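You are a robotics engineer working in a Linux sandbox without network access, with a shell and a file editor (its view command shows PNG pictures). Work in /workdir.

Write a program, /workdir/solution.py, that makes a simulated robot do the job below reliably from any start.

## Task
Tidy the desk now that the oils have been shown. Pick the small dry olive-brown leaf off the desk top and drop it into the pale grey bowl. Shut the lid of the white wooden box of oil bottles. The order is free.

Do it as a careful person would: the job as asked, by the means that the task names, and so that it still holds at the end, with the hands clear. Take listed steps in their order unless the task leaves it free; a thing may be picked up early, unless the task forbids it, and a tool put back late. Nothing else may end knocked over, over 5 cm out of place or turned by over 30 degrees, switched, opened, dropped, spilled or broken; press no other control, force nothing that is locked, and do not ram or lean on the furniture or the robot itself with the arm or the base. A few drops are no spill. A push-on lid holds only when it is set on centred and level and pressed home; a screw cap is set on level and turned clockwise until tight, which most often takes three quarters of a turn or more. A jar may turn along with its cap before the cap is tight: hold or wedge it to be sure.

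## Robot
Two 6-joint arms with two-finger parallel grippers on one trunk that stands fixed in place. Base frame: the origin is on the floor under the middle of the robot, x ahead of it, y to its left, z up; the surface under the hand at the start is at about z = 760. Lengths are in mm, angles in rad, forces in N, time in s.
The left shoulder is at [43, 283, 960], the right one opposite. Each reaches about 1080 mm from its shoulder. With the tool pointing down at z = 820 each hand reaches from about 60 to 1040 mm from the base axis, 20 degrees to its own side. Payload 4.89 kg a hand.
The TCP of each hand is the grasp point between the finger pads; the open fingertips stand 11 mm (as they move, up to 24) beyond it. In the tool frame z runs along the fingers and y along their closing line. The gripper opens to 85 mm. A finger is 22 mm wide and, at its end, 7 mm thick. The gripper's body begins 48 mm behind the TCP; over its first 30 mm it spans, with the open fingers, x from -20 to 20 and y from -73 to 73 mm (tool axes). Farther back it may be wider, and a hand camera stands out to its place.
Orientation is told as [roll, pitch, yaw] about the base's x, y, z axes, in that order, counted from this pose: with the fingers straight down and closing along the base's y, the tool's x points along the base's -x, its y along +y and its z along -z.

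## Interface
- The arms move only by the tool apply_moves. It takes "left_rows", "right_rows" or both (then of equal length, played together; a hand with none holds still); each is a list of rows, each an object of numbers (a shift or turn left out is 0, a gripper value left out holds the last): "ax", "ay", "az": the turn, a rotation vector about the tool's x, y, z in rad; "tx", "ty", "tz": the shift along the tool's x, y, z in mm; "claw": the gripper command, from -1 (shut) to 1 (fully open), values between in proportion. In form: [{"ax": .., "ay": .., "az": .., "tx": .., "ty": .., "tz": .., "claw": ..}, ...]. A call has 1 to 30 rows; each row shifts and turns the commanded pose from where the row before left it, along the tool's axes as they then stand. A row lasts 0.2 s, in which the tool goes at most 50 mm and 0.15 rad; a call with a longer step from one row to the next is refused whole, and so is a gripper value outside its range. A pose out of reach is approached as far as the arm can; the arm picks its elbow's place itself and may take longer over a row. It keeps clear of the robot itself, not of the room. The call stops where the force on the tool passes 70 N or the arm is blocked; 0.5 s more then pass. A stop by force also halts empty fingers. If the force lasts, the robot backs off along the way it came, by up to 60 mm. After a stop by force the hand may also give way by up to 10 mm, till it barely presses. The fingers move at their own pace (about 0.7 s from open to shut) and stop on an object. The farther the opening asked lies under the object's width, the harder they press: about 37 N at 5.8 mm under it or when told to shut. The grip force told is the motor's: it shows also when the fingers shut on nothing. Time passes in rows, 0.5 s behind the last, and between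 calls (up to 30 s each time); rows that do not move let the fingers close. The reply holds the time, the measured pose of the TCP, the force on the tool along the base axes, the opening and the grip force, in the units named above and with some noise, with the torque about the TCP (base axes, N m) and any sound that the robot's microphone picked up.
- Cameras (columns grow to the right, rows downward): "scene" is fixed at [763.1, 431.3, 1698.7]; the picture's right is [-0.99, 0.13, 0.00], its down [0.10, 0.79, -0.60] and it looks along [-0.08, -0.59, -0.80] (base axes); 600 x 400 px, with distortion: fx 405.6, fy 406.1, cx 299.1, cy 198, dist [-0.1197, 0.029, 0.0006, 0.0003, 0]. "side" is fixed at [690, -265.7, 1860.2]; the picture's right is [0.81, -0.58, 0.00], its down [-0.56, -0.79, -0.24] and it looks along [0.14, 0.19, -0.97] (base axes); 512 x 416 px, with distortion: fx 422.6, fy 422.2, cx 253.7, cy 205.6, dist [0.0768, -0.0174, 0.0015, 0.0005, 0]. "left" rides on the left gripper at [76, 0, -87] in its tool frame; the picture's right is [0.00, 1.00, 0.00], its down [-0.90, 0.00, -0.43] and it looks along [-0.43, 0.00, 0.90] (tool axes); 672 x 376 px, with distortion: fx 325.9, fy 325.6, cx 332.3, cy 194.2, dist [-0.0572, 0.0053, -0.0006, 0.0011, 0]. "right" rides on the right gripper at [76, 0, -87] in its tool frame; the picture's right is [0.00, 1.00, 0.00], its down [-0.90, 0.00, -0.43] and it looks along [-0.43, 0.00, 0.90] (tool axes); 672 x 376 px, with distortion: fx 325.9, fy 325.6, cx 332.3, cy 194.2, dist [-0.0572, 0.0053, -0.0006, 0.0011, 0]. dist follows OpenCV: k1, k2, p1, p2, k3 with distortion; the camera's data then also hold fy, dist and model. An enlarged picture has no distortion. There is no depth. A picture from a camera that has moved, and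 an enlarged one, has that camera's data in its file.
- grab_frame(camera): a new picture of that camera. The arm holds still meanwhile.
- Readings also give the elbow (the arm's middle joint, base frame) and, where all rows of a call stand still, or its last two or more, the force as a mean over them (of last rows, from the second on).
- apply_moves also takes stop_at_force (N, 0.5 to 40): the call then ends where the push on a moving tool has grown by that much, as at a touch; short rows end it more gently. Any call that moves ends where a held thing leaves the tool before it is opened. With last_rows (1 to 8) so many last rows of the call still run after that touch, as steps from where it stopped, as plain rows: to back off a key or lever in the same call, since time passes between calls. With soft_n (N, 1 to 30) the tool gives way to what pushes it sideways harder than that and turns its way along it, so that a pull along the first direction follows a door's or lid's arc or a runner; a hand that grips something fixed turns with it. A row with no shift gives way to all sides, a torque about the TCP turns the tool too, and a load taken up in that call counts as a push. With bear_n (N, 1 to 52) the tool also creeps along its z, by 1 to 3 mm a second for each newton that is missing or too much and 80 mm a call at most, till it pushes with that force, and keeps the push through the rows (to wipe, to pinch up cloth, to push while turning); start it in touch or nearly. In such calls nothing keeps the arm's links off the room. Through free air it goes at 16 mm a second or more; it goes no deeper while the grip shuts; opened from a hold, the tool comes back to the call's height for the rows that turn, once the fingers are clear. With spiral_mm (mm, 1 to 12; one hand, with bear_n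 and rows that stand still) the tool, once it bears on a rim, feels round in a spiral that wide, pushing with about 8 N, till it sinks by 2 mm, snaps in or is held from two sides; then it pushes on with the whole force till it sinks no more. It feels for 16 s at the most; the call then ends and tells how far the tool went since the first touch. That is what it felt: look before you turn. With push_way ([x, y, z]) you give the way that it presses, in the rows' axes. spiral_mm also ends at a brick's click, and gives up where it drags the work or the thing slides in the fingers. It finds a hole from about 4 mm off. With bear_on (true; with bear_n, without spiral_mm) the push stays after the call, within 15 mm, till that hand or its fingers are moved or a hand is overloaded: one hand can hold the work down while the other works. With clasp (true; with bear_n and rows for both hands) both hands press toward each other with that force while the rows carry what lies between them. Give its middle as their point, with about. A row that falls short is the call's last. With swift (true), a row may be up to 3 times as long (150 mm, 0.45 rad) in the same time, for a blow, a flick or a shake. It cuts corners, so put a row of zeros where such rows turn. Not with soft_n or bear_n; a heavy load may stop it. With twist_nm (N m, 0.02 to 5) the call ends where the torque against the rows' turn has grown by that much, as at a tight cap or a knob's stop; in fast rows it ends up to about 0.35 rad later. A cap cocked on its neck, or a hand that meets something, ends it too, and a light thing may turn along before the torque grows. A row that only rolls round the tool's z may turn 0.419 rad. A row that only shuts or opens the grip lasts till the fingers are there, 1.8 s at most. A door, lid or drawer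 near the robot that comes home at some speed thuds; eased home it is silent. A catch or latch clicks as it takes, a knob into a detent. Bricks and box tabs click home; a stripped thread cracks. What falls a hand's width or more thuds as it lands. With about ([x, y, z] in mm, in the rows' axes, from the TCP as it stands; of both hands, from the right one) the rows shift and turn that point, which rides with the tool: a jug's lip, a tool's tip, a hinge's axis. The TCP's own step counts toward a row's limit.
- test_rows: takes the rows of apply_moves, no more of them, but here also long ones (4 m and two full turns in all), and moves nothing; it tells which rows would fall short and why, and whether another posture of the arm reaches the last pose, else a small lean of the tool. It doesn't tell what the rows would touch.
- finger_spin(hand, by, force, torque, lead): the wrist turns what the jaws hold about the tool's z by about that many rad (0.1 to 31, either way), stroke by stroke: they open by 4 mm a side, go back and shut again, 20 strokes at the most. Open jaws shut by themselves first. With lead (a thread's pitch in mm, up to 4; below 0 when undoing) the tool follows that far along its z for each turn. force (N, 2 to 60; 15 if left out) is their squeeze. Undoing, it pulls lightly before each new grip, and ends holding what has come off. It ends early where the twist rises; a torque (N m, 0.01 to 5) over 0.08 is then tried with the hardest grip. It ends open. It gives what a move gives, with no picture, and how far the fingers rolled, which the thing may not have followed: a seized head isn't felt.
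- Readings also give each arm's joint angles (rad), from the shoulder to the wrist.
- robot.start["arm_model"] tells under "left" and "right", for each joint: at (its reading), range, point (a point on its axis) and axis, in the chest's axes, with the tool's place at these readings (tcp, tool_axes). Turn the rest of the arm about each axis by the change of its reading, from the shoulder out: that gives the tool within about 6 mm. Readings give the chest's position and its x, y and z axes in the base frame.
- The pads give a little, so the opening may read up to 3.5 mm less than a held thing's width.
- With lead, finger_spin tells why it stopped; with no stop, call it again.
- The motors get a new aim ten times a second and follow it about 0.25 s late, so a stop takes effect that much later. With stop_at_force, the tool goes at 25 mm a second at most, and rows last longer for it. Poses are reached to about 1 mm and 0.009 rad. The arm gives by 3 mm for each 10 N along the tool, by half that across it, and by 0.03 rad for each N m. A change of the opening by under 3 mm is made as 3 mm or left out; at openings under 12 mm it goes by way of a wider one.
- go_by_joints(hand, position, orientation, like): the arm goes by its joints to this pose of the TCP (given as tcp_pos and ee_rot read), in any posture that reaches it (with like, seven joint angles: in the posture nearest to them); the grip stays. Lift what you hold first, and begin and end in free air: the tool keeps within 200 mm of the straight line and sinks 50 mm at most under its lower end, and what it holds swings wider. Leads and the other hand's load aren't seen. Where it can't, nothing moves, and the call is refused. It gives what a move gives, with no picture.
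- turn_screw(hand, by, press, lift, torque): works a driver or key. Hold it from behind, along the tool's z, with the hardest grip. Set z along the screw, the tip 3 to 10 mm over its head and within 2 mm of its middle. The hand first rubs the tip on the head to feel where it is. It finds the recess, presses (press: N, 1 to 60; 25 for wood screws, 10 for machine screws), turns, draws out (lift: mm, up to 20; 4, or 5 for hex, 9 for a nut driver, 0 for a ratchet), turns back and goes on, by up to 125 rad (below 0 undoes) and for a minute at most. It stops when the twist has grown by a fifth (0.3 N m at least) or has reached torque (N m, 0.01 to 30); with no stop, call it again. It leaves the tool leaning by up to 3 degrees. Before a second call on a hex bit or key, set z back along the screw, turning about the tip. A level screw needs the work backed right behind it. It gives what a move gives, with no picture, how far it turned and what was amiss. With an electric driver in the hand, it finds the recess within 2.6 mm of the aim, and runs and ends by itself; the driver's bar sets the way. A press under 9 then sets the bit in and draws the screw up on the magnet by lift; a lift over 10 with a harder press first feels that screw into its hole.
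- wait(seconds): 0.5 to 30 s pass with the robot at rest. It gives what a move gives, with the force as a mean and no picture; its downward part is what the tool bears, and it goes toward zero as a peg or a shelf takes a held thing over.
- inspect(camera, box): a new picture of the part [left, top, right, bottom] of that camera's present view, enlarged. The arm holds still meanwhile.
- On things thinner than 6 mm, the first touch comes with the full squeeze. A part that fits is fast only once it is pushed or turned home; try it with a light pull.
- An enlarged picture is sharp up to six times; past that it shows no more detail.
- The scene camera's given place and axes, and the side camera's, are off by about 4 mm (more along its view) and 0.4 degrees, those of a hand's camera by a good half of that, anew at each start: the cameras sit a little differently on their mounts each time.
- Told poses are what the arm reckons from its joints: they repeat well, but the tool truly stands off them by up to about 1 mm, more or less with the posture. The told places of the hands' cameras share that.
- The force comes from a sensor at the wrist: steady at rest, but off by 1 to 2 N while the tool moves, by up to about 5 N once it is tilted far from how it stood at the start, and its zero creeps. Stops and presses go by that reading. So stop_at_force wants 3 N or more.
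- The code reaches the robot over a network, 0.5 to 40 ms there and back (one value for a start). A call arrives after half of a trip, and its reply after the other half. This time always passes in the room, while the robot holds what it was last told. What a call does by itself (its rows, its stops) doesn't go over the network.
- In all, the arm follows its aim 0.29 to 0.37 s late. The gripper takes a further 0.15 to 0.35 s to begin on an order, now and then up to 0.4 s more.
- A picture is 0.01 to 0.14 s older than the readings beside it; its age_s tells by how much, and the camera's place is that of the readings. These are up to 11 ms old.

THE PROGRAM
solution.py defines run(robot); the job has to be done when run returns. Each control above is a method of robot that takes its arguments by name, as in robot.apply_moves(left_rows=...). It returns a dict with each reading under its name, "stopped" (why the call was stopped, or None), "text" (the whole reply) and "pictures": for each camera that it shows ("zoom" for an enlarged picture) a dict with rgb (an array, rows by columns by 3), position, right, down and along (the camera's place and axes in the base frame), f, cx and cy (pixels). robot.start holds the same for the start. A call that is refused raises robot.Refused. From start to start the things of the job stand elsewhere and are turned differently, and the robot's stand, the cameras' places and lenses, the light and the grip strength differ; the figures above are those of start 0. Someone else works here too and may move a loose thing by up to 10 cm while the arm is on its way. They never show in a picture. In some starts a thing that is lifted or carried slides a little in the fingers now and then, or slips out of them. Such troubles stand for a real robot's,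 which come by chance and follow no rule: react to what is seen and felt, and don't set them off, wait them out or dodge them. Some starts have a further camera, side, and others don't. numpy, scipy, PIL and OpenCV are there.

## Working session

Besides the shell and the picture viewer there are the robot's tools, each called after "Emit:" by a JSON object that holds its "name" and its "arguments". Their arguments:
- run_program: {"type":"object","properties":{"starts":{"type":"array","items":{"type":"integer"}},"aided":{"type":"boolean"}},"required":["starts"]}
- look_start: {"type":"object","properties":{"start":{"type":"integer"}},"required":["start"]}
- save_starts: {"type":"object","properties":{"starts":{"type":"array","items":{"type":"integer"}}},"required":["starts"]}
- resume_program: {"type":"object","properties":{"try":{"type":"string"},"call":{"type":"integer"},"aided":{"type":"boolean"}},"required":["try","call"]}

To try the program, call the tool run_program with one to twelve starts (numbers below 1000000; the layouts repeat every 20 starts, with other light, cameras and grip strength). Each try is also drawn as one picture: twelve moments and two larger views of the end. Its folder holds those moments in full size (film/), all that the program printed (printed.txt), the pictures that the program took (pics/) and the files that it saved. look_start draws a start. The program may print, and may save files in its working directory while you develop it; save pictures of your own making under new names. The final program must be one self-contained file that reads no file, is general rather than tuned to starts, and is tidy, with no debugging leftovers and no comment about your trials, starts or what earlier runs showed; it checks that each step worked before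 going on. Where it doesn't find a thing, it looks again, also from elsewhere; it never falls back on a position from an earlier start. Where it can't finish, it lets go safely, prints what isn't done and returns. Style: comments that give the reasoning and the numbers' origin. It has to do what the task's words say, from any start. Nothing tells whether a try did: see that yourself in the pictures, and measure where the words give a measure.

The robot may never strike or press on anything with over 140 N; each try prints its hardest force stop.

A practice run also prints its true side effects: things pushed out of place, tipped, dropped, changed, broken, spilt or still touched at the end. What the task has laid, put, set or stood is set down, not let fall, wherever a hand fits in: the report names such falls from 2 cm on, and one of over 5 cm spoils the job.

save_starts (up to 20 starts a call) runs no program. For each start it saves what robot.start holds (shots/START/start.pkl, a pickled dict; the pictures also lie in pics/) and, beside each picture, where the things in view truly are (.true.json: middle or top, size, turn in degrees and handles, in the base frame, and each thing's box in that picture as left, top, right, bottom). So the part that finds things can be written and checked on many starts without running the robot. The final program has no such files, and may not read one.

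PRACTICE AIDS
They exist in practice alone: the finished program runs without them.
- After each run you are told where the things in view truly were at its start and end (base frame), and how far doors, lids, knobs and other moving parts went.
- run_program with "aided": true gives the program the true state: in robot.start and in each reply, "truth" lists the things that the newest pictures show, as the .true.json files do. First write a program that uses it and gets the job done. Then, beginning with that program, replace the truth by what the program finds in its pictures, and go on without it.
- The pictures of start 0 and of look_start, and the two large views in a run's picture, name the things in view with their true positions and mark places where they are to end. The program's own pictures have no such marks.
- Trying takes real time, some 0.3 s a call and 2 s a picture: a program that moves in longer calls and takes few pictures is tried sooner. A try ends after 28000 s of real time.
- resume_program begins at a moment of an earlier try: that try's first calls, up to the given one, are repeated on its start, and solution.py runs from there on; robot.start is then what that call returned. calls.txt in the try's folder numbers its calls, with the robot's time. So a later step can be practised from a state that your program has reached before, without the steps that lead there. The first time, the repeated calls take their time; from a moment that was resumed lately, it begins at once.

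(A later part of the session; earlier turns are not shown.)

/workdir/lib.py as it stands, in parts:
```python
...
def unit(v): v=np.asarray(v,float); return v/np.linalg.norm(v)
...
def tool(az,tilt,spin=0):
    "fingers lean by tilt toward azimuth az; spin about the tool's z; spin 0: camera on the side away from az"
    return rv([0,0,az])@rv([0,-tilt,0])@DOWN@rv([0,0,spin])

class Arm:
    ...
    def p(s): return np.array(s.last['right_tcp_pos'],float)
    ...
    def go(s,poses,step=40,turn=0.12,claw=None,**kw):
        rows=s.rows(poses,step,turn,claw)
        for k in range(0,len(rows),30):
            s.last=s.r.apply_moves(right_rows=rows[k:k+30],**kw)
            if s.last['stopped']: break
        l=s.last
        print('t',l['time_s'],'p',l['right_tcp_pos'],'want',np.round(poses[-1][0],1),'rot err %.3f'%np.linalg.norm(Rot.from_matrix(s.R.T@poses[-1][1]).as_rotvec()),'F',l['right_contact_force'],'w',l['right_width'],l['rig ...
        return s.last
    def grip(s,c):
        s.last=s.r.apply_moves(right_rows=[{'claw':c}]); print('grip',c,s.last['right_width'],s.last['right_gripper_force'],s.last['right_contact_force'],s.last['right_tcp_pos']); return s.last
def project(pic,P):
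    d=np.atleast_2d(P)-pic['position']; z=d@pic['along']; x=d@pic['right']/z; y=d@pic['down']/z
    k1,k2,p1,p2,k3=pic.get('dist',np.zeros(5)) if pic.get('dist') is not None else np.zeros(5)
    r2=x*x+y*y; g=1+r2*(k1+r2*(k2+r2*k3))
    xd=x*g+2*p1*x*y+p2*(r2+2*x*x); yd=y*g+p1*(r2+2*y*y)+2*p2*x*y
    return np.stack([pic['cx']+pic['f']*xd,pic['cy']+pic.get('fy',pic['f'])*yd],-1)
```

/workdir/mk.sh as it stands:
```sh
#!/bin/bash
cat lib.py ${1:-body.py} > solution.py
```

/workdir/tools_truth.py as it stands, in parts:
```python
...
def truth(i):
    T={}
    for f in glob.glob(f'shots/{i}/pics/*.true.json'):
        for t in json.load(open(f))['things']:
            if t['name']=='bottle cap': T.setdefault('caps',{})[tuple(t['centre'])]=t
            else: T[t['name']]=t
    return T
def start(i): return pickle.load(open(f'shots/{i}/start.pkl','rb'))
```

```bash
cd /workdir; cat > mont.py <<'E'
import sys,glob,cv2,numpy as np
def mont(files,out,cols=3,w=672,h=378):
    ims=[]
    for f in files:
        im=cv2.imread(f); s=min(w/im.shape[1],h/im.shape[0]); im=cv2.resize(im,None,fx=s,fy=s,interpolation=cv2.INTER_AREA if s<1 else cv2.INTER_CUBIC)
        c=np.zeros((h,w,3),np.uint8); c[:im.shape[0],:im.shape[1]]=im[:h,:w]
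        cv2.putText(c,'/'.join(f.split('/')[-3:]).replace('/pics','')[:-4],(3,14),0,0.5,(255,255,0),1); ims.append(c)
    while len(ims)%cols: ims.append(np.zeros_like(ims[0]))
    cv2.imwrite(out,np.vstack([np.hstack(ims[k:k+cols]) for k in range(0,len(ims),cols)]))
if __name__=='__main__':
    cols=int(sys.argv[1]); w=int(sys.argv[2]); mont(sys.argv[3:],'v/m.png',cols,w,w*9//16)
E
python3 mont.py 2 672 $(ls runs/003_start0/pics/*.png | grep -v /000_); cut -c1-300 runs/003_start0/printed.txt | tail -14
```

```text
right_elbow: [269.0, -371.0, 1327.0]
right joints allow a turn about the tool's z of: [3.142, -2.793]
chest position: [0.3, 0.0, 960.1]
chest axes: [[1.0, 0.0001, -0.0001], [-0.0001, 1.0, 0.0], [0.0001, 0.0, 1.0]]
[357, 152, 537, 332] {'position': array([ 651.1, -180.3, 1235.6]), 'right': array([-0.3911,  0.9203,  0.0027]), 'down': array([0.8321, 0.3524, 0.4282]), 'along': array([ 0.3931,  0.1696, -0.9037]), 'f': 653.8, 'cx': 94.2, 'cy': 87.4, 'age_s': 0.02, 'rgb': (378, 672, 3)}
t 3.8 p [739.7, -129.5, 1000.8] want [ 740 -130 1000] rot err 0.003 F [-0.6, -0.3, -1.2] w 85.2 0.1 None []
[243, 137, 483, 377] {'position': array([ 685.4, -215. , 1056.3]), 'right': array([-0.843 ,  0.538 ,  0.0018]), 'down': array([0.3782, 0.59  , 0.7133]), 'along': array([ 0.3827,  0.602 , -0.7008]), 'f': 493.8, 'cx': 286.4, 'cy': 88.9, 'age_s': 0.023, 'rgb': (378, 672, 3)}
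t 5.7 p [760.3, 19.4, 1080.2] want [ 760   20 1080] rot err 0.005 F [-0.7, -0.3, -1.0] w 0.0 26.0 None []
[231, 0, 471, 239] {'position': array([ 672. ,  -29.5, 1134.9]), 'right': array([-0.479 ,  0.8778,  0.0012]), 'down': array([0.6117, 0.3328, 0.7177]), 'along': array([ 0.6295,  0.3445, -0.6964]), 'f': 494.7, 'cx': 306.1, 'cy': 307.7, 'age_s': 0.026, 'rgb': (378, 672, 3)}
t 8.1 p [655.1, -11.3, 859.9] want [655 -12 860] rot err 0.004 F [0.2, 0.0, 1.0] w 42.4 0.0 None []
[291, 135, 371, 215] {'position': array([588.9, -48. , 946.6]), 'right': array([-0.4779,  0.8784,  0.0012]), 'down': array([0.7937, 0.4312, 0.4289]), 'along': array([ 0.3762,  0.206 , -0.9034]), 'f': 1529.8, 'cx': 342.2, 'cy': 279.3, 'age_s': 0.021, 'rgb': (378, 672, 3)}
t 9.2 p [655.0, -12.4, 799.1] want [655 -12 800] rot err 0.005 F [0.3, 0.8, 0.4] w 29.2 0.1 None []
[273, 168, 393, 288] {'position': array([588.9, -48.8, 885.9]), 'right': array([-0.478 ,  0.8784,  0.0012]), 'down': array([0.7939, 0.4314, 0.4285]), 'along': array([ 0.3758,  0.2056, -0.9036]), 'f': 1014.6, 'cx': 334.1, 'cy': 82.0, 'age_s': 0.03, 'rgb': (378, 672, 3)}
{'stopped': None, 'text': 'right hand would fall short: row 1 (row 1: joint 3 at its end (1 is at the shoulder); short by 296.0 mm and 0.0 rad; no clear posture reaches the last pose from here)', 'right hand would fall short': 'row 1 (row 1: joint 3 at its end (1 is at the shoulder); short by 296.0 
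```

View /workdir/v/m.png

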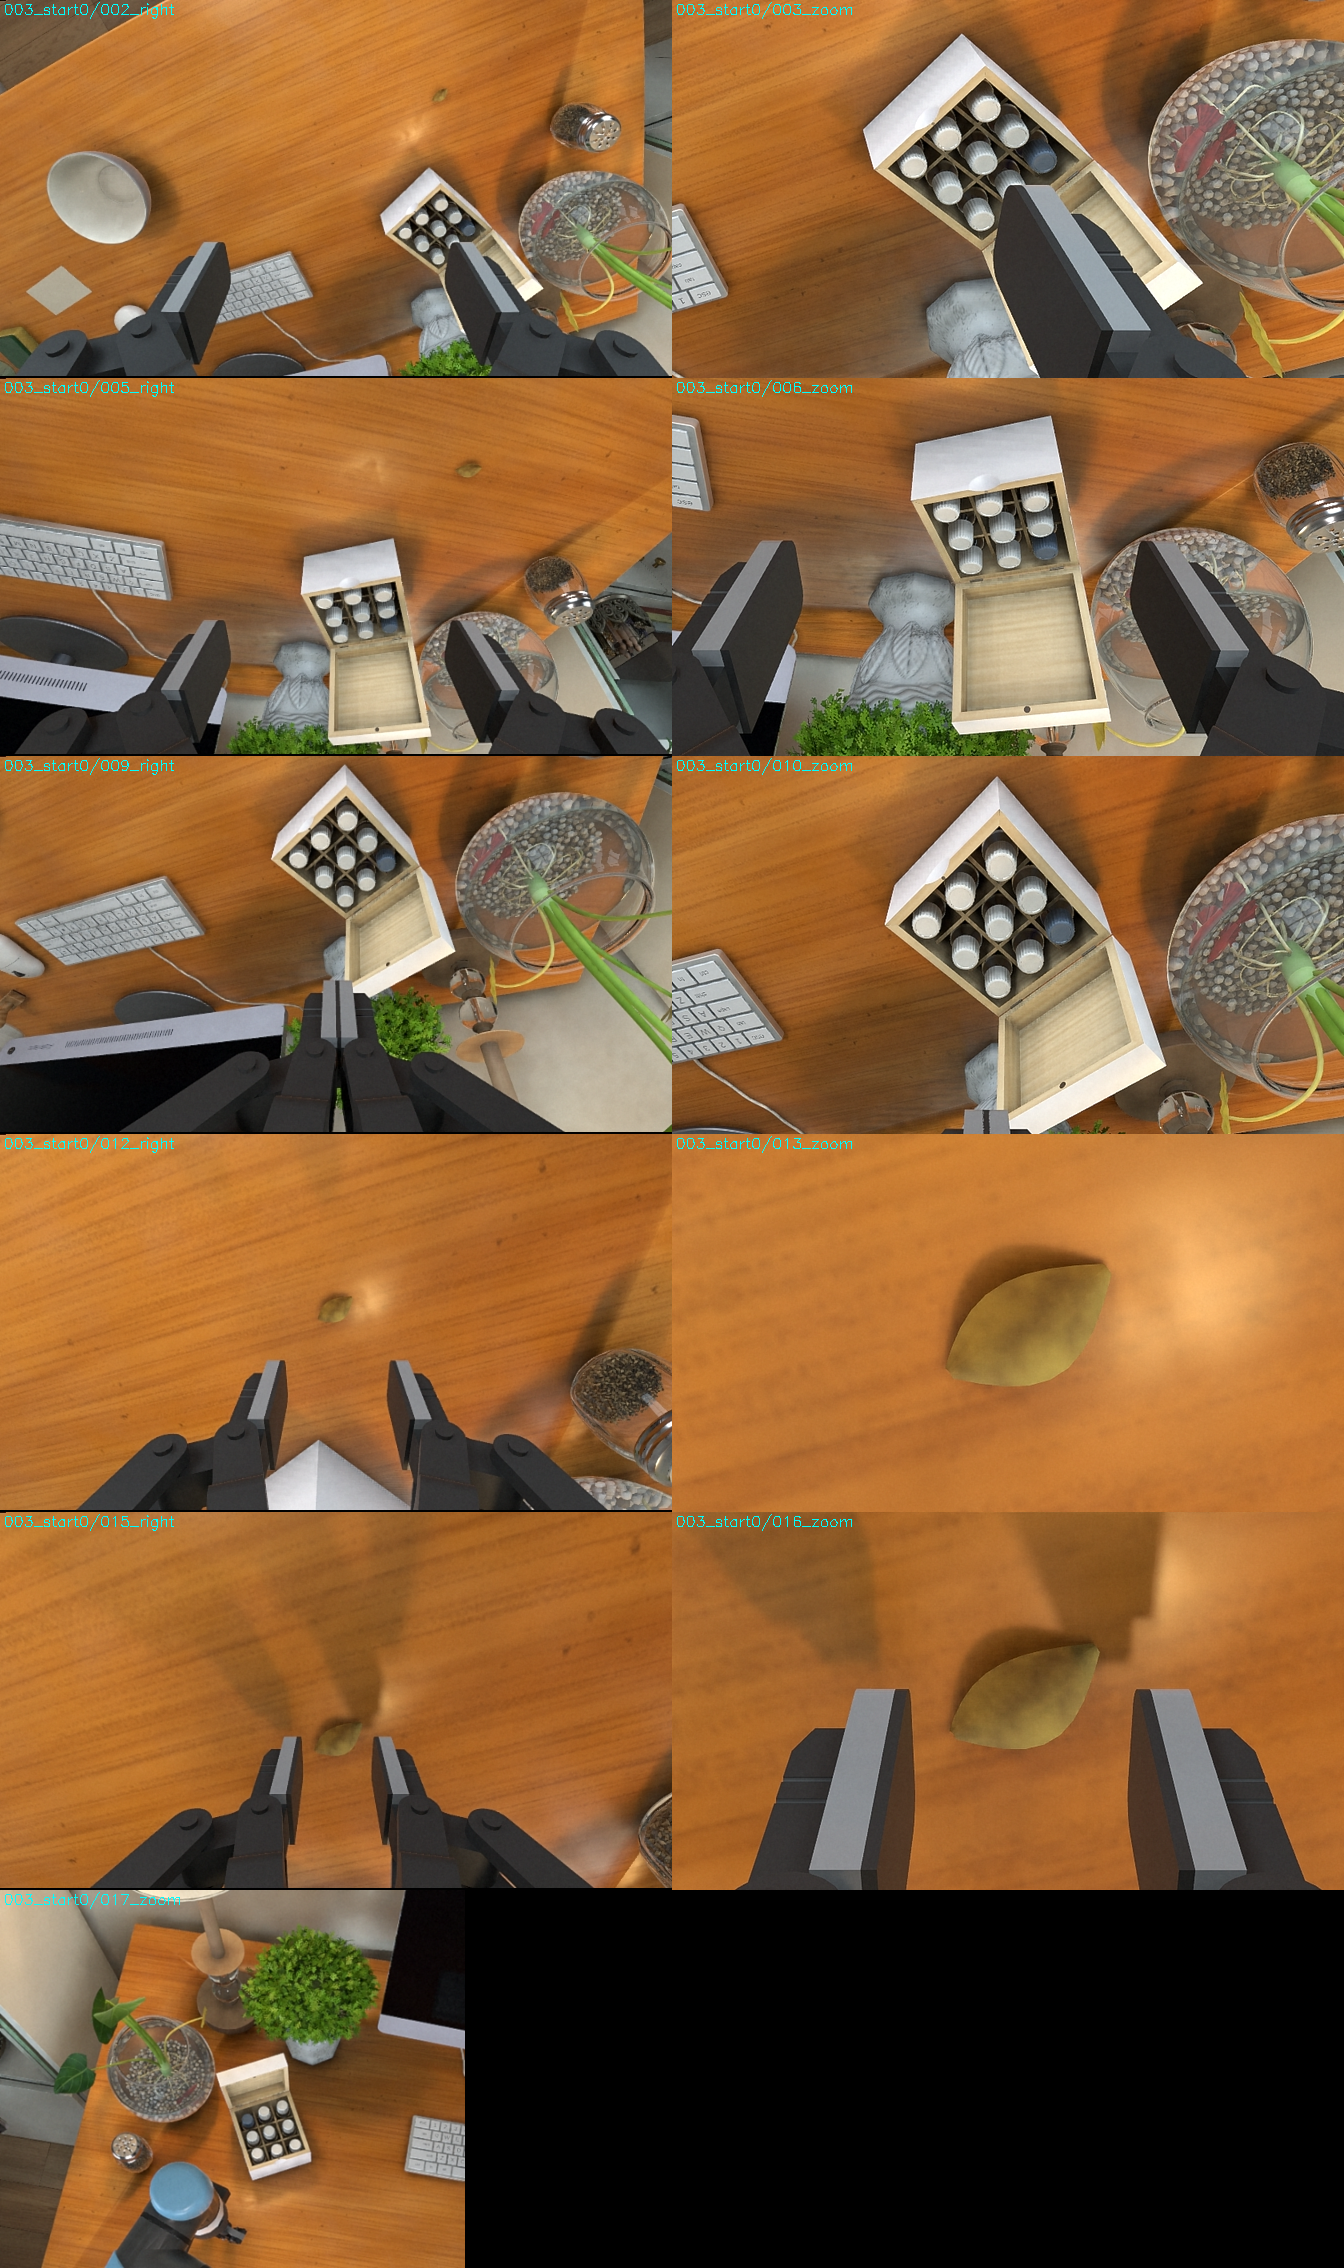

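```bash
cd /workdir; cat > carve.py <<'E'
from lib import *; from tools_truth import *
u=unit([0.956,-0.292,0]); v=np.array([-u[1],u[0],0])
us=np.arange(-350,400,6); vs=np.arange(-200,400,6); zs=np.arange(800,1200,8)
G=np.stack(np.meshgrid(us,vs,zs,indexing='ij'),-1).reshape(-1,3).astype(np.float32)
hit=np.zeros(len(G)); n=np.zeros(len(G))
for i in range(20):
    s=start(i); H=np.array(truth(i)['oil box lid']['pivot']); H[2]=0
    P=H+G[:,:1]*u+G[:,1:2]*v+G[:,2:]*[0,0,1]
    for c in('scene','side'):
        pic=s['pictures'][c]; im=pic['rgb'].astype(float)
        g=((im[...,1]>im[...,0]*1.03)&(im[...,1]>im[...,2]*1.4)&(im[...,1]>25)).astype(np.uint8)
        g=cv2.dilate(cv2.morphologyEx(g,cv2.MORPH_CLOSE,np.ones((5,5))),np.ones((3,3)))
        q=np.round(project(pic,P)).astype(int); ok=(q[:,0]>=0)&(q[:,1]>=0)&(q[:,0]<g.shape[1])&(q[:,1]<g.shape[0])
        n+=ok; hit[ok]+=g[q[ok,1],q[ok,0]]
occ=(hit/np.maximum(n,1)>0.72)&(n>8)
np.save('green.npy',G[occ])
Q=G[occ]
tiles=[]
for z0,z1 in((800,900),(900,960),(960,1020),(1020,1200)):
    im=np.full((600,750,3),255,np.uint8)
    for a in range(-300,400,100): cv2.line(im,(a+350,0),(a+350,600),(220,220,220)); cv2.line(im,(0,400-a),(750,400-a),(220,220,220))
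    for a,b,z in Q[(Q[:,2]>=z0)&(Q[:,2]<z1)]: cv2.circle(im,(int(a+350),int(400-b)),3,(0,150,0),-1)
    cv2.rectangle(im,(350-56,400),(350+56,520),(0,0,255)); cv2.rectangle(im,(350-56,400+8),(350+56,400-25),(255,0,0))
    H=np.array([847,128,0])
    for c,r in(((735,267,0),92),((610,187,0),31),((923,348,0),116)):
        d=np.array(c)-H; cv2.circle(im,(int(350+d@u),int(400-d@v)),r,(0,0,0))
    d=unit([0.83,0.55,0]); cv2.arrowedLine(im,(int(350-250*d@u),int(400+250*d@v)),(350,400),(200,0,200))
    cv2.putText(im,f'z {z0}-{z1}',(5,20),0,0.7,(0,0,0),2); tiles.append(im)
cv2.imwrite('v/m.png',np.vstack([np.hstack(tiles[:2]),np.hstack(tiles[2:])]))
E
python3 carve.py
```

```text
(no output)
```

View /workdir/v/m.png

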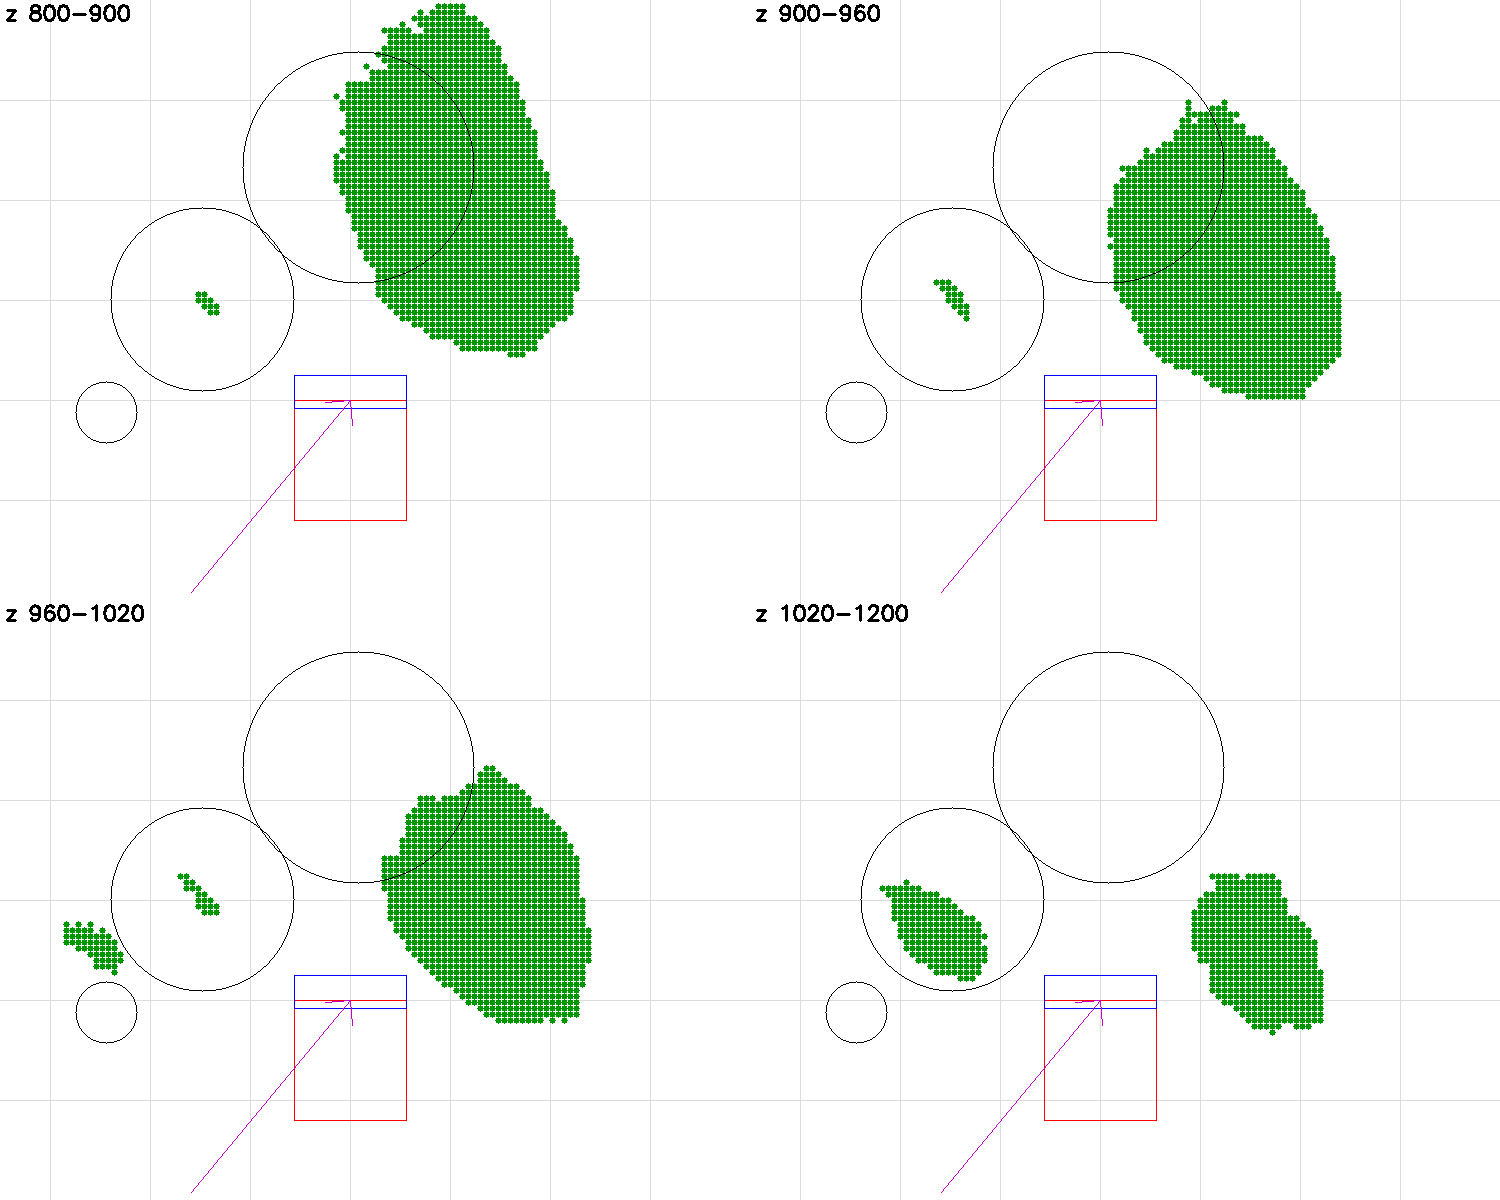

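```bash
cd /workdir; cat > body.py <<'E'
def run(robot):
    A=Arm(robot)
    T={t['name']:t for t in robot.start['truth']}
    def tr(n):
        return [t for t in A.last['truth'] if t['name']==n]
    L=T['oil box lid']; H=np.array(L['pivot']); u=-unit(L['axis']); v=np.array([-u[1],u[0],0]); Z=np.array([0,0,1.])
    def lid(th,s,t,uu=-15):
        th=np.radians(th); return H+uu*u+s*(-np.cos(th)*v+np.sin(th)*Z)+t*(np.sin(th)*v+np.cos(th)*Z)
    R=tool(0.55,np.radians(45))
    tcp=lambda tip,R: tip-24*R[:,2]
    A.go([((700,-50,1100),R),(tcp(lid(86,170,55),R),R)],claw=-1)
    robot.grab_frame(camera='scene'); robot.grab_frame(camera='side')
    A.go([(tcp(lid(86,103,55),R),R)],stop_at_force=5)
    robot.grab_frame(camera='side');robot.grab_frame(camera='right')
    for th in range(86,5,-8):
        A.go([(tcp(lid(th,103,35),R),R)],stop_at_force=8,step=8)
        print('   ',th,[t['now'] for t in tr('oil box lid')],[t['centre'] for t in tr('oil box')],[l for l in A.last['text'].split('\n') if 'sound' in l or 'heard' in l])
        if th in(70,46,22): robot.grab_frame(camera='side')
    A.go([(tcp(lid(0,103,15),R),R)],stop_at_force=5,step=5)
    print([t['now'] for t in tr('oil box lid')]); print(A.last['text'])
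    robot.grab_frame(camera='side')
    A.go([(A.p+[0,0,120],R)])
    # leaf
    lf=T['dry leaf']; c=np.array(lf['centre']); yaw=np.radians(lf['yaw'])
    R=tool(yaw,0)
    A.go([(c+[0,0,250],R),(c+[0,0,40],R)],claw=-0.3)
    robot.grab_frame(camera='right')
    A.go([(c+[0,0,10],R)],stop_at_force=4,step=3)
    print(A.last['text'])
    A.go([(A.p+[0,0,2],R)])
    robot.grab_frame(camera='right')
    A.grip(-1); print(tr('dry leaf'))
    robot.grab_frame(camera='right')
    A.go([(A.p+[0,0,80],R)]); print(tr('dry leaf'))
    robot.grab_frame(camera='right')
    robot.inspect(camera='right',box=[272,190,400,270])
E
./mk.sh
```

```text
(no output)
```

Emit:
{"name": "run_program", "arguments": {"starts": [0], "aided": true}}

```text
start 0: the program ran to its end; ended at 35 s after 33 calls; force stops 0; side effects: none; picture: runs/004_start0/film.png
truly, at the start (base frame, mm): dry leaf middle [655.0, -12.0, 762.0], turned -26.0 degrees; slop bowl middle [978.0, -418.0, 794.0], turned 45.0 degrees; oil box lid middle [850.0, 140.0, 883.0], turned to 86.1 degrees (shut 0.0, open 108.0); taro plant middle [715.0, 272.0, 957.0], turned -45.0 degrees; shaker lid middle [610.0, 187.0, 830.0], turned -35.0 degrees; fish food shaker middle [610.0, 187.0, 797.0], turned -35.0 degrees; fish bowl middle [735.0, 267.0, 839.0], turned -45.0 degrees; lamp button middle [906.0, 331.0, 1180.0], slid to -0.0 (shut 0.0, open 3.0); bottle cap middle [809.0, 111.0, 816.0], turned 0.0 degrees; bottle cap middle [799.0, 79.0, 816.0], turned 3.0 degrees; bottle cap middle [788.0, 49.0, 816.0], turned 15.0 degrees
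truly, at the end (base frame, mm): dry leaf middle [656.0, -12.0, 762.0], turned -26.0 degrees; slop bowl middle [978.0, -418.0, 794.0], turned 45.0 degrees; oil box lid middle [829.0, 71.0, 838.0], turned to -0.0 degrees (shut 0.0, open 108.0); bottle cap middle [799.0, 79.0, 816.0], turned 3.0 degrees; bottle cap middle [828.0, 71.0, 816.0], turned -39.0 degrees; bottle cap middle [809.0, 111.0, 816.0], turned 0.0 degrees; shaker lid middle [610.0, 187.0, 830.0], turned -35.0 degrees; oil box middle [829.0, 71.0, 791.0], turned -17.0 degrees; fish food shaker middle [610.0, 187.0, 797.0], turned -35.0 degrees; bottle cap middle [862.0, 61.0, 816.0], turned -4.0 degrees; bottle cap middle [841.0, 106.0, 816.0], turned 19.0 degrees; oil bottle middle [862.0, 61.0, 793.0], turned -4.0 degrees; oil bottle middle [841.0, 106.0, 793.0], turned 19.0 degrees; taro plant middle [715.0, 272.0, 957.0], turned -45.0 degrees; bottle cap middle [874.0, 96.0, 816.0], turned 27.0 degrees; oil bottle middle [874.0, 96.0, 793.0], turned 27.0 degrees
truly, parts that move: oil box lid turns from 0 (shut) to 108 (open) degrees: 86.1 at the start, -0 to 86.1 on the way, -0 at the end; lamp button slides from 0 (shut) to 3 (open) mm: -0 at the start, -0 to -0 on the way, -0 at the end
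right_gripper_force: 26.9
right_joint angles: [0.354, 0.841, 0.0, 1.496, 3.112, 1.436, -0.138]
right_elbow: [354.9, -304.0, 1242.9]
right joints allow a turn about the tool's z of: [3.142, -2.793]
chest position: [0.1, 0.0, 960.1]
chest axes: [[1.0, 0.0, 0.0], [0.0, 1.0, 0.0], [0.0, 0.0, 1.0]]
stopped in row 6 (right hand): the force on the tool changed by as much as was asked; the commanded pose now lies on the row's line, as far along as the tool got
t 24.7 p [788.8, 26.8, 989.7] want [788.6  27.  990.2] rot err 0.005 F [-0.7, 0.1, -2.0] w 0.0 29.8 None []
t 28.8 p [655.8, -11.2, 801.3] want [655. -12. 802.] rot err 0.008 F [0.3, 0.2, 0.8] w 30.0 0.1 None []
t 31.1 p [656.0, -11.9, 783.2] want [655. -12. 772.] rot err 0.004 F [0.0, 0.0, 1.3] w 30.0 0.0 stopped in row 9 (right hand): the force on the tool changed by as much as was asked; the commanded pose now lies on the row's line, as far along as the tool got []
time_s: 31.1
left_tcp_pos: [511.8, 228.4, 1109.6]
left_ee_rot: [0.005, 0.003, -0.007]
left_contact_force: [0.2, -0.2, 0.1]
left_wrist_torque: [0.02, 0.02, 0.02]
left_width: 85.2
left_gripper_force: 0.1
left_joint angles: [0.127, -0.04, 0.0, 1.695, 1.651, 1.576, 0.12]
left_elbow: [42.0, 415.3, 1385.0]
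right_tcp_pos: [656.0, -11.9, 783.2]
right_ee_rot: [0.0, -0.002, -0.45]
right_contact_force: [0.0, 0.0, 1.3]
right_wrist_torque: [-0.02, -0.02, 0.0]
right_width: 30.0
right_gripper_force: 0.0
right_joint angles: [0.414, 0.777, 0.0, 1.447, 2.224, 1.573, 0.866]
right_elbow: [330.0, -294.0, 1263.2]
right joints allow a turn about the tool's z of: [2.094, -3.84]
chest position: [0.1, 0.0, 960.1]
chest axes: [[1.0, 0.0, 0.0], [0.0, 1.0, 0.0], [0.0, 0.0, 1.0]]
stopped in row 9 (right hand): the force on the tool changed by as much as was asked; the commanded pose now lies on the row's line, as far along as the tool got
t 32.0 p [655.8, -12.0, 785.6] want [656.  -11.9 785.2] rot err 0.006 F [-0.1, 0.8, 0.1] w 30.0 0.0 None []
grip -1 0.0 26.7 [0.0, -0.3, 4.0] [655.9, -11.9, 786.8]
[{'name': 'dry leaf', 'centre': [656.0, -12.0, 762.0], 'size': [24.0, 12.0, 3.0], 'yaw': -26.0, 'tilt': 0, 'foot_top_z': [760.0, 763.0]}]
t 34.7 p [655.7, -11.9, 863.2] want [655.9 -11.9 866.8] rot err 0.004 F [0.2, 0.6, -0.2] w 0.0 30.0 stopped in row 2 (right hand): the held thing left the tool; the commanded pose is now the measured one []
[{'name': 'dry leaf', 'centre': [656.0, -12.0, 762.0], 'size': [24.0, 12.0, 3.0], 'yaw': -26.0, 'tilt': 0, 'foot_top_z': [760.0, 763.0]}]
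```

```bash
cd /workdir; grep -v -E '^(left_|right_|chest|right j|time_s)' runs/004_start0/printed.txt | cut -c1-230; python3 mont.py 3 600 $(ls runs/004_start0/pics/*.png | grep -v /000_)
```

```text
t 3.8 p [829.8, 164.9, 1011.7] want [ 830.6  164.6 1012.4] rot err 0.003 F [-1.6, 0.3, -2.6] w 0.0 29.9 None []
t 7.2 p [832.0, 169.3, 946.4] want [832.  169.1 945.6] rot err 0.001 F [-0.8, 0.0, -2.2] w 0.0 29.8 None []
t 8.8 p [826.7, 150.1, 943.9] want [826.2 150.  944.2] rot err 0.003 F [-0.8, 0.3, -2.2] w 0.0 29.9 None []
    86 [78.4] [] []
t 10.1 p [821.4, 135.8, 946.9] want [821.9 135.7 947. ] rot err 0.006 F [-1.0, 0.2, -1.9] w 0.0 29.1 None []
    78 [72.5] [] []
t 11.4 p [817.6, 120.8, 948.1] want [817.5 121.2 947.7] rot err 0.002 F [-1.2, 0.2, -2.1] w 0.0 29.7 None []
    70 [66.3] [] []
t 12.7 p [813.2, 106.5, 946.0] want [813.1 106.8 946.3] rot err 0.003 F [-0.9, 0.4, -2.3] w 0.0 29.9 None []
    62 [46.1] [] []
t 13.9 p [809.2, 92.4, 943.2] want [808.9  92.6 942.9] rot err 0.003 F [-1.3, 0.3, -2.1] w 0.0 29.6 None []
    54 [-0.0] [] ['heard: click']
t 15.2 p [804.4, 79.5, 936.7] want [804.8  79.1 937.4] rot err 0.005 F [-0.9, 0.3, -2.0] w 0.0 30.3 None []
    46 [-0.0] [] []
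t 16.6 p [801.3, 65.7, 930.4] want [800.9  66.4 930. ] rot err 0.005 F [-1.2, 0.5, -2.3] w 0.0 29.8 None []
    38 [-0.0] [[829.0, 71.0, 791.0]] []
t 17.8 p [797.2, 55.9, 920.6] want [797.4  54.8 920.8] rot err 0.005 F [-1.2, 0.5, -2.0] w 0.0 29.7 None []
    30 [-0.0] [[829.0, 71.0, 791.0]] []
t 19.1 p [794.6, 44.1, 910.3] want [794.3  44.6 910. ] rot err 0.005 F [-1.1, 0.1, -2.0] w 0.0 30.3 None []
    22 [-0.0] [[829.0, 71.0, 791.0]] []
t 20.4 p [790.9, 35.9, 897.7] want [791.7  35.9 897.8] rot err 0.005 F [-1.5, 0.3, -1.8] w 0.0 30.0 None []
    14 [-0.0] [[829.0, 71.0, 791.0]] []
t 21.7 p [790.2, 28.7, 884.8] want [789.6  28.9 884.5] rot err 0.010 F [-1.2, 0.5, -1.8] w 0.0 29.5 None []
    6 [-0.0] [[829.0, 71.0, 791.0]] []
t 23.4 p [788.6, 27.0, 870.2] want [788.4  24.9 854. ] rot err 0.004 F [-0.4, 0.3, -0.5] w 0.0 26.9 stopped in row 6 (right hand): the force on the tool changed by as much as was asked; the commanded pose now lies on the row's lin
[-0.0]
stopped in row 6 (right hand): the force on the tool changed by as much as was asked; the commanded pose now lies on the row's line, as far along as the tool got
t 24.7 p [788.8, 26.8, 989.7] want [788.6  27.  990.2] rot err 0.005 F [-0.7, 0.1, -2.0] w 0.0 29.8 None []
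t 28.8 p [655.8, -11.2, 801.3] want [655. -12. 802.] rot err 0.008 F [0.3, 0.2, 0.8] w 30.0 0.1 None []
t 31.1 p [656.0, -11.9, 783.2] want [655. -12. 772.] rot err 0.004 F [0.0, 0.0, 1.3] w 30.0 0.0 stopped in row 9 (right hand): the force on the tool changed by as much as was asked; the commanded pose now lies on the row's line, a
stopped in row 9 (right hand): the force on the tool changed by as much as was asked; the commanded pose now lies on the row's line, as far along as the tool got
t 32.0 p [655.8, -12.0, 785.6] want [656.  -11.9 785.2] rot err 0.006 F [-0.1, 0.8, 0.1] w 30.0 0.0 None []
grip -1 0.0 26.7 [0.0, -0.3, 4.0] [655.9, -11.9, 786.8]
[{'name': 'dry leaf', 'centre': [656.0, -12.0, 762.0], 'size': [24.0, 12.0, 3.0], 'yaw': -26.0, 'tilt': 0, 'foot_top_z': [760.0, 763.0]}]
t 34.7 p [655.7, -11.9, 863.2] want [655.9 -11.9 866.8] rot err 0.004 F [0.2, 0.6, -0.2] w 0.0 30.0 stopped in row 2 (right hand): the held thing left the tool; the commanded pose is now the measured one []
[{'name': 'dry leaf', 'centre': [656.0, -12.0, 762.0], 'size': [24.0, 12.0, 3.0], 'yaw': -26.0, 'tilt': 0, 'foot_top_z': [760.0, 763.0]}]
```

View /workdir/v/m.png

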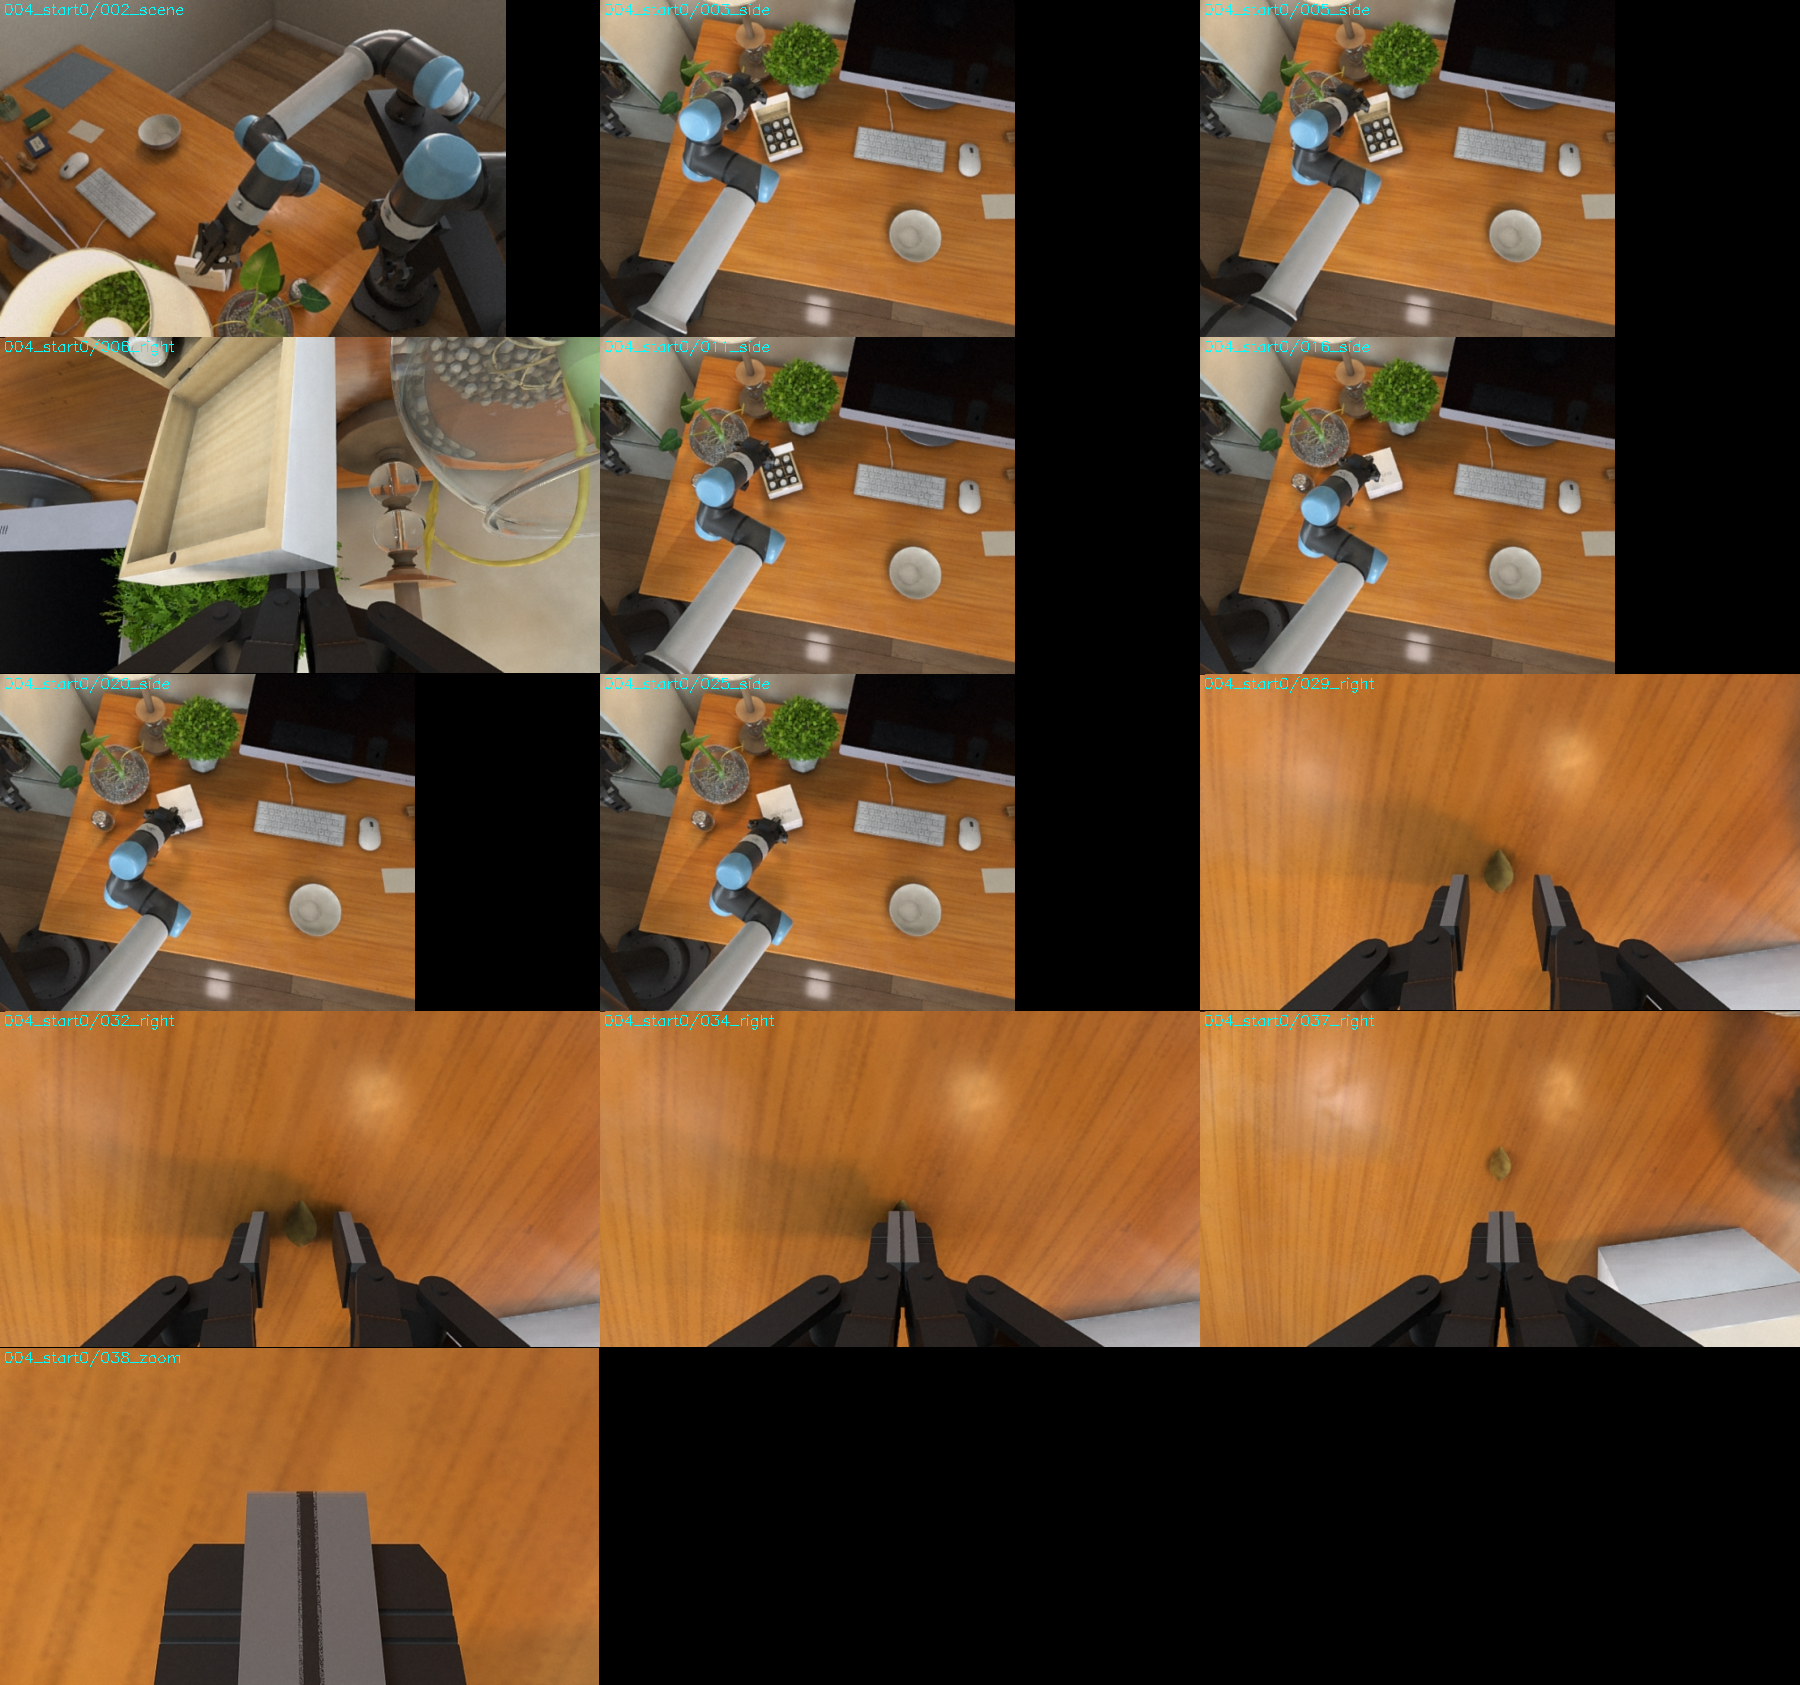

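```bash
cd /workdir; cat > body.py <<'E'
def run(robot):
    A=Arm(robot)
    def leaf():
        return [t for t in A.last['truth'] if t['name']=='dry leaf'][0]
    A.go([((600,-150,1050),tool(0,0))],claw=-0.3)
    for k,(off,tilt,mode) in enumerate([(0,0,'stay'),(0,0,'bear'),(0,12,'stay'),(0,25,'stay'),(30,10,'stay'),(60,10,'stay'),(90,10,'stay'),(0,35,'stay')]):
        lf=leaf(); c=np.array(lf['centre']); yaw=(lf['yaw']+off+90)%180-90
        R=tool(np.radians(yaw),np.radians(tilt))
        t=np.radians(tilt)
        low=np.array([c[0],c[1],760.])-R@[11*min(1,tilt/12),0,23.3]
        low[2]=760+23.3*np.cos(t)+11*np.sin(t)
        print('---',off,tilt,mode,lf)
        A.go([(low+[0,0,60],R),(low+[0,0,10],R)],claw=-0.2)
        A.go([(low+[0,0,-6],R)],stop_at_force=3,step=2)
        z=A.p[2]
        if mode=='bear':
            A.last=robot.apply_moves(right_rows=[{}]*4+[{'claw':-1}]+[{}]*3,bear_n=3); print(A.last['right_width'],A.last['right_contact_force'],A.p)
        else: A.grip(-1)
        print('   shut',leaf())
        A.go([(A.p+[0,0,50],R)],step=15)
        print('   up',leaf())
        A.last=robot.inspect(camera='right',box=[272,190,400,270])
        A.go([(np.r_[A.p[:2],z+2],R)],step=15)
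        A.grip(-0.2)
        A.go([(A.p+[0,0,40],R)])
        A.last=robot.grab_frame(camera='right')
E
./mk.sh
```

```text
(no output)
```

Emit:
{"name": "run_program", "arguments": {"starts": [2], "aided": true}}

```text
start 2: the program crashed; ended at 10 s after 6 calls; force stops 0; side effects: dry leaf is still touched; picture: runs/005_start2/film.png
truly, at the start (base frame, mm): dry leaf middle [714.0, -177.0, 762.0], turned 75.0 degrees; slop bowl middle [857.0, -231.0, 794.0], turned -82.0 degrees; oil box lid middle [815.0, 175.0, 883.0], turned to 86.1 degrees (shut 0.0, open 108.0); taro plant middle [680.0, 307.0, 957.0], turned -45.0 degrees; shaker lid middle [574.0, 223.0, 830.0], turned -35.0 degrees; fish bowl middle [700.0, 303.0, 839.0], turned -45.0 degrees; fish food shaker middle [574.0, 223.0, 797.0], turned -35.0 degrees; table lamp middle [887.0, 383.0, 1065.0], turned -45.0 degrees; bottle cap middle [774.0, 146.0, 816.0], turned 0.0 degrees; table easel middle [527.0, 721.0, 1065.0], turned -67.0 degrees; bottle cap middle [763.0, 115.0, 816.0], turned 3.0 degrees
truly, at the end (base frame, mm): dry leaf middle [714.0, -177.0, 810.0], turned 75.0 degrees; slop bowl middle [857.0, -231.0, 794.0], turned -82.0 degrees; oil box lid middle [815.0, 175.0, 883.0], turned to 86.1 degrees (shut 0.0, open 108.0); taro plant middle [680.0, 307.0, 957.0], turned -45.0 degrees; bottle cap middle [816.0, 59.0, 816.0], turned -17.0 degrees; bottle cap middle [785.0, 70.0, 816.0], turned 10.0 degrees; oil bottle middle [785.0, 70.0, 793.0], turned 10.0 degrees; bottle cap middle [753.0, 84.0, 816.0], turned 15.0 degrees; ctrl key middle [982.0, -86.0, 771.0], slid to -0.0 (shut 0.0, open 2.0); bottle cap middle [793.0, 106.0, 816.0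], turned -39.0 degrees; bottle cap middle [826.0, 96.0, 816.0], turned -4.0 degrees; bottle cap middle [763.0, 115.0, 816.0], turned 3.0 degrees; oil bottle middle [793.0, 106.0, 793.0], turned -39.0 degrees; oil box middle [794.0, 106.0, 791.0], turned -17.0 degrees; oil bottle middle [826.0, 96.0, 793.0], turned -4.0 degrees; fn key middle [1000.0, -105.0, 771.0], slid to -0.0 (shut 0.0, open 2.0)
truly, parts that move: oil box lid turns from 0 (shut) to 108 (open) degrees: 86.1 at the start, 86.1 to 86.1 on the way, 86.1 at the end; ctrl key slides from 0 (shut) to 2 (open) mm: -0 at the start, -0 to -0 on the way, -0 at the end; fn key slides from 0 (shut) to 2 (open) mm: -0 at the start, -0 to -0 on the way, -0 at the end
t 1.7 p [600.0, -150.1, 1049.5] want [ 600 -150 1050] rot err 0.003 F [-0.6, 0.2, 0.5] w 29.7 0.0 None []
--- 0 0 stay {'name': 'dry leaf', 'centre': [714.0, -177.0, 762.0], 'size': [24.0, 12.0, 3.0], 'yaw': 75.0, 'tilt': 0, 'foot_top_z': [760.0, 763.0]}
t 5.0 p [713.7, -177.6, 793.6] want [ 714.  -177.   793.3] rot err 0.003 F [0.2, 0.6, -0.1] w 33.7 0.1 None []
t 7.3 p [714.5, -177.0, 782.9] want [ 714.  -177.   777.3] rot err 0.003 F [-0.6, 0.7, 0.7] w 33.7 0.5 stopped in row 9 (right hand): the force on the tool changed by as much as was asked; the commanded pose now lies on the row's line, as far along as the tool got []
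grip -1 11.9 35.1 [-0.5, 0.1, 2.6] [714.5, -177.1, 783.8]
   shut {'name': 'dry leaf', 'centre': [715.0, -177.0, 762.0], 'size': [24.0, 12.0, 3.0], 'yaw': 75.0, 'tilt': 0, 'foot_top_z': [760.0, 763.0]}
t 10.0 p [714.1, -176.9, 832.4] want [ 714.5 -177.1  833.8] rot err 0.003 F [0.0, 0.1, -0.5] w 11.9 34.4 None []
   up {'name': 'dry leaf', 'centre': [714.0, -177.0, 810.0], 'size': [24.0, 12.0, 3.0], 'yaw': 75.0, 'tilt': 1, 'foot_top_z': [809.0, 812.0]}
Traceback (most recent call last):
  File "solution.py", line 94, in run
    A.go([(np.r_[A.p[:2],z+2],R)],step=15)
                 ^^^
  File "solution.py", line 39, in p
    def p(s): return np.array(s.last['right_tcp_pos'],float)
                              ~~~~~~^^^^^^^^^^^^^^^^^
KeyError: 'right_tcp_pos'
```

```bash
cd /workdir; sed -i 's/A.last=robot.inspect(/robot.inspect(/; s/A.last=robot.grab_frame(camera=.right.)/A.last={**A.last,**robot.grab_frame(camera="right")}/' body.py; sed -i 's/l\[.stopped.\],list(l.get(.pictures.,{})))/(l["stopped"] or "")[:60])/' lib.py; ./mk.sh
```

```text
(no output)
```

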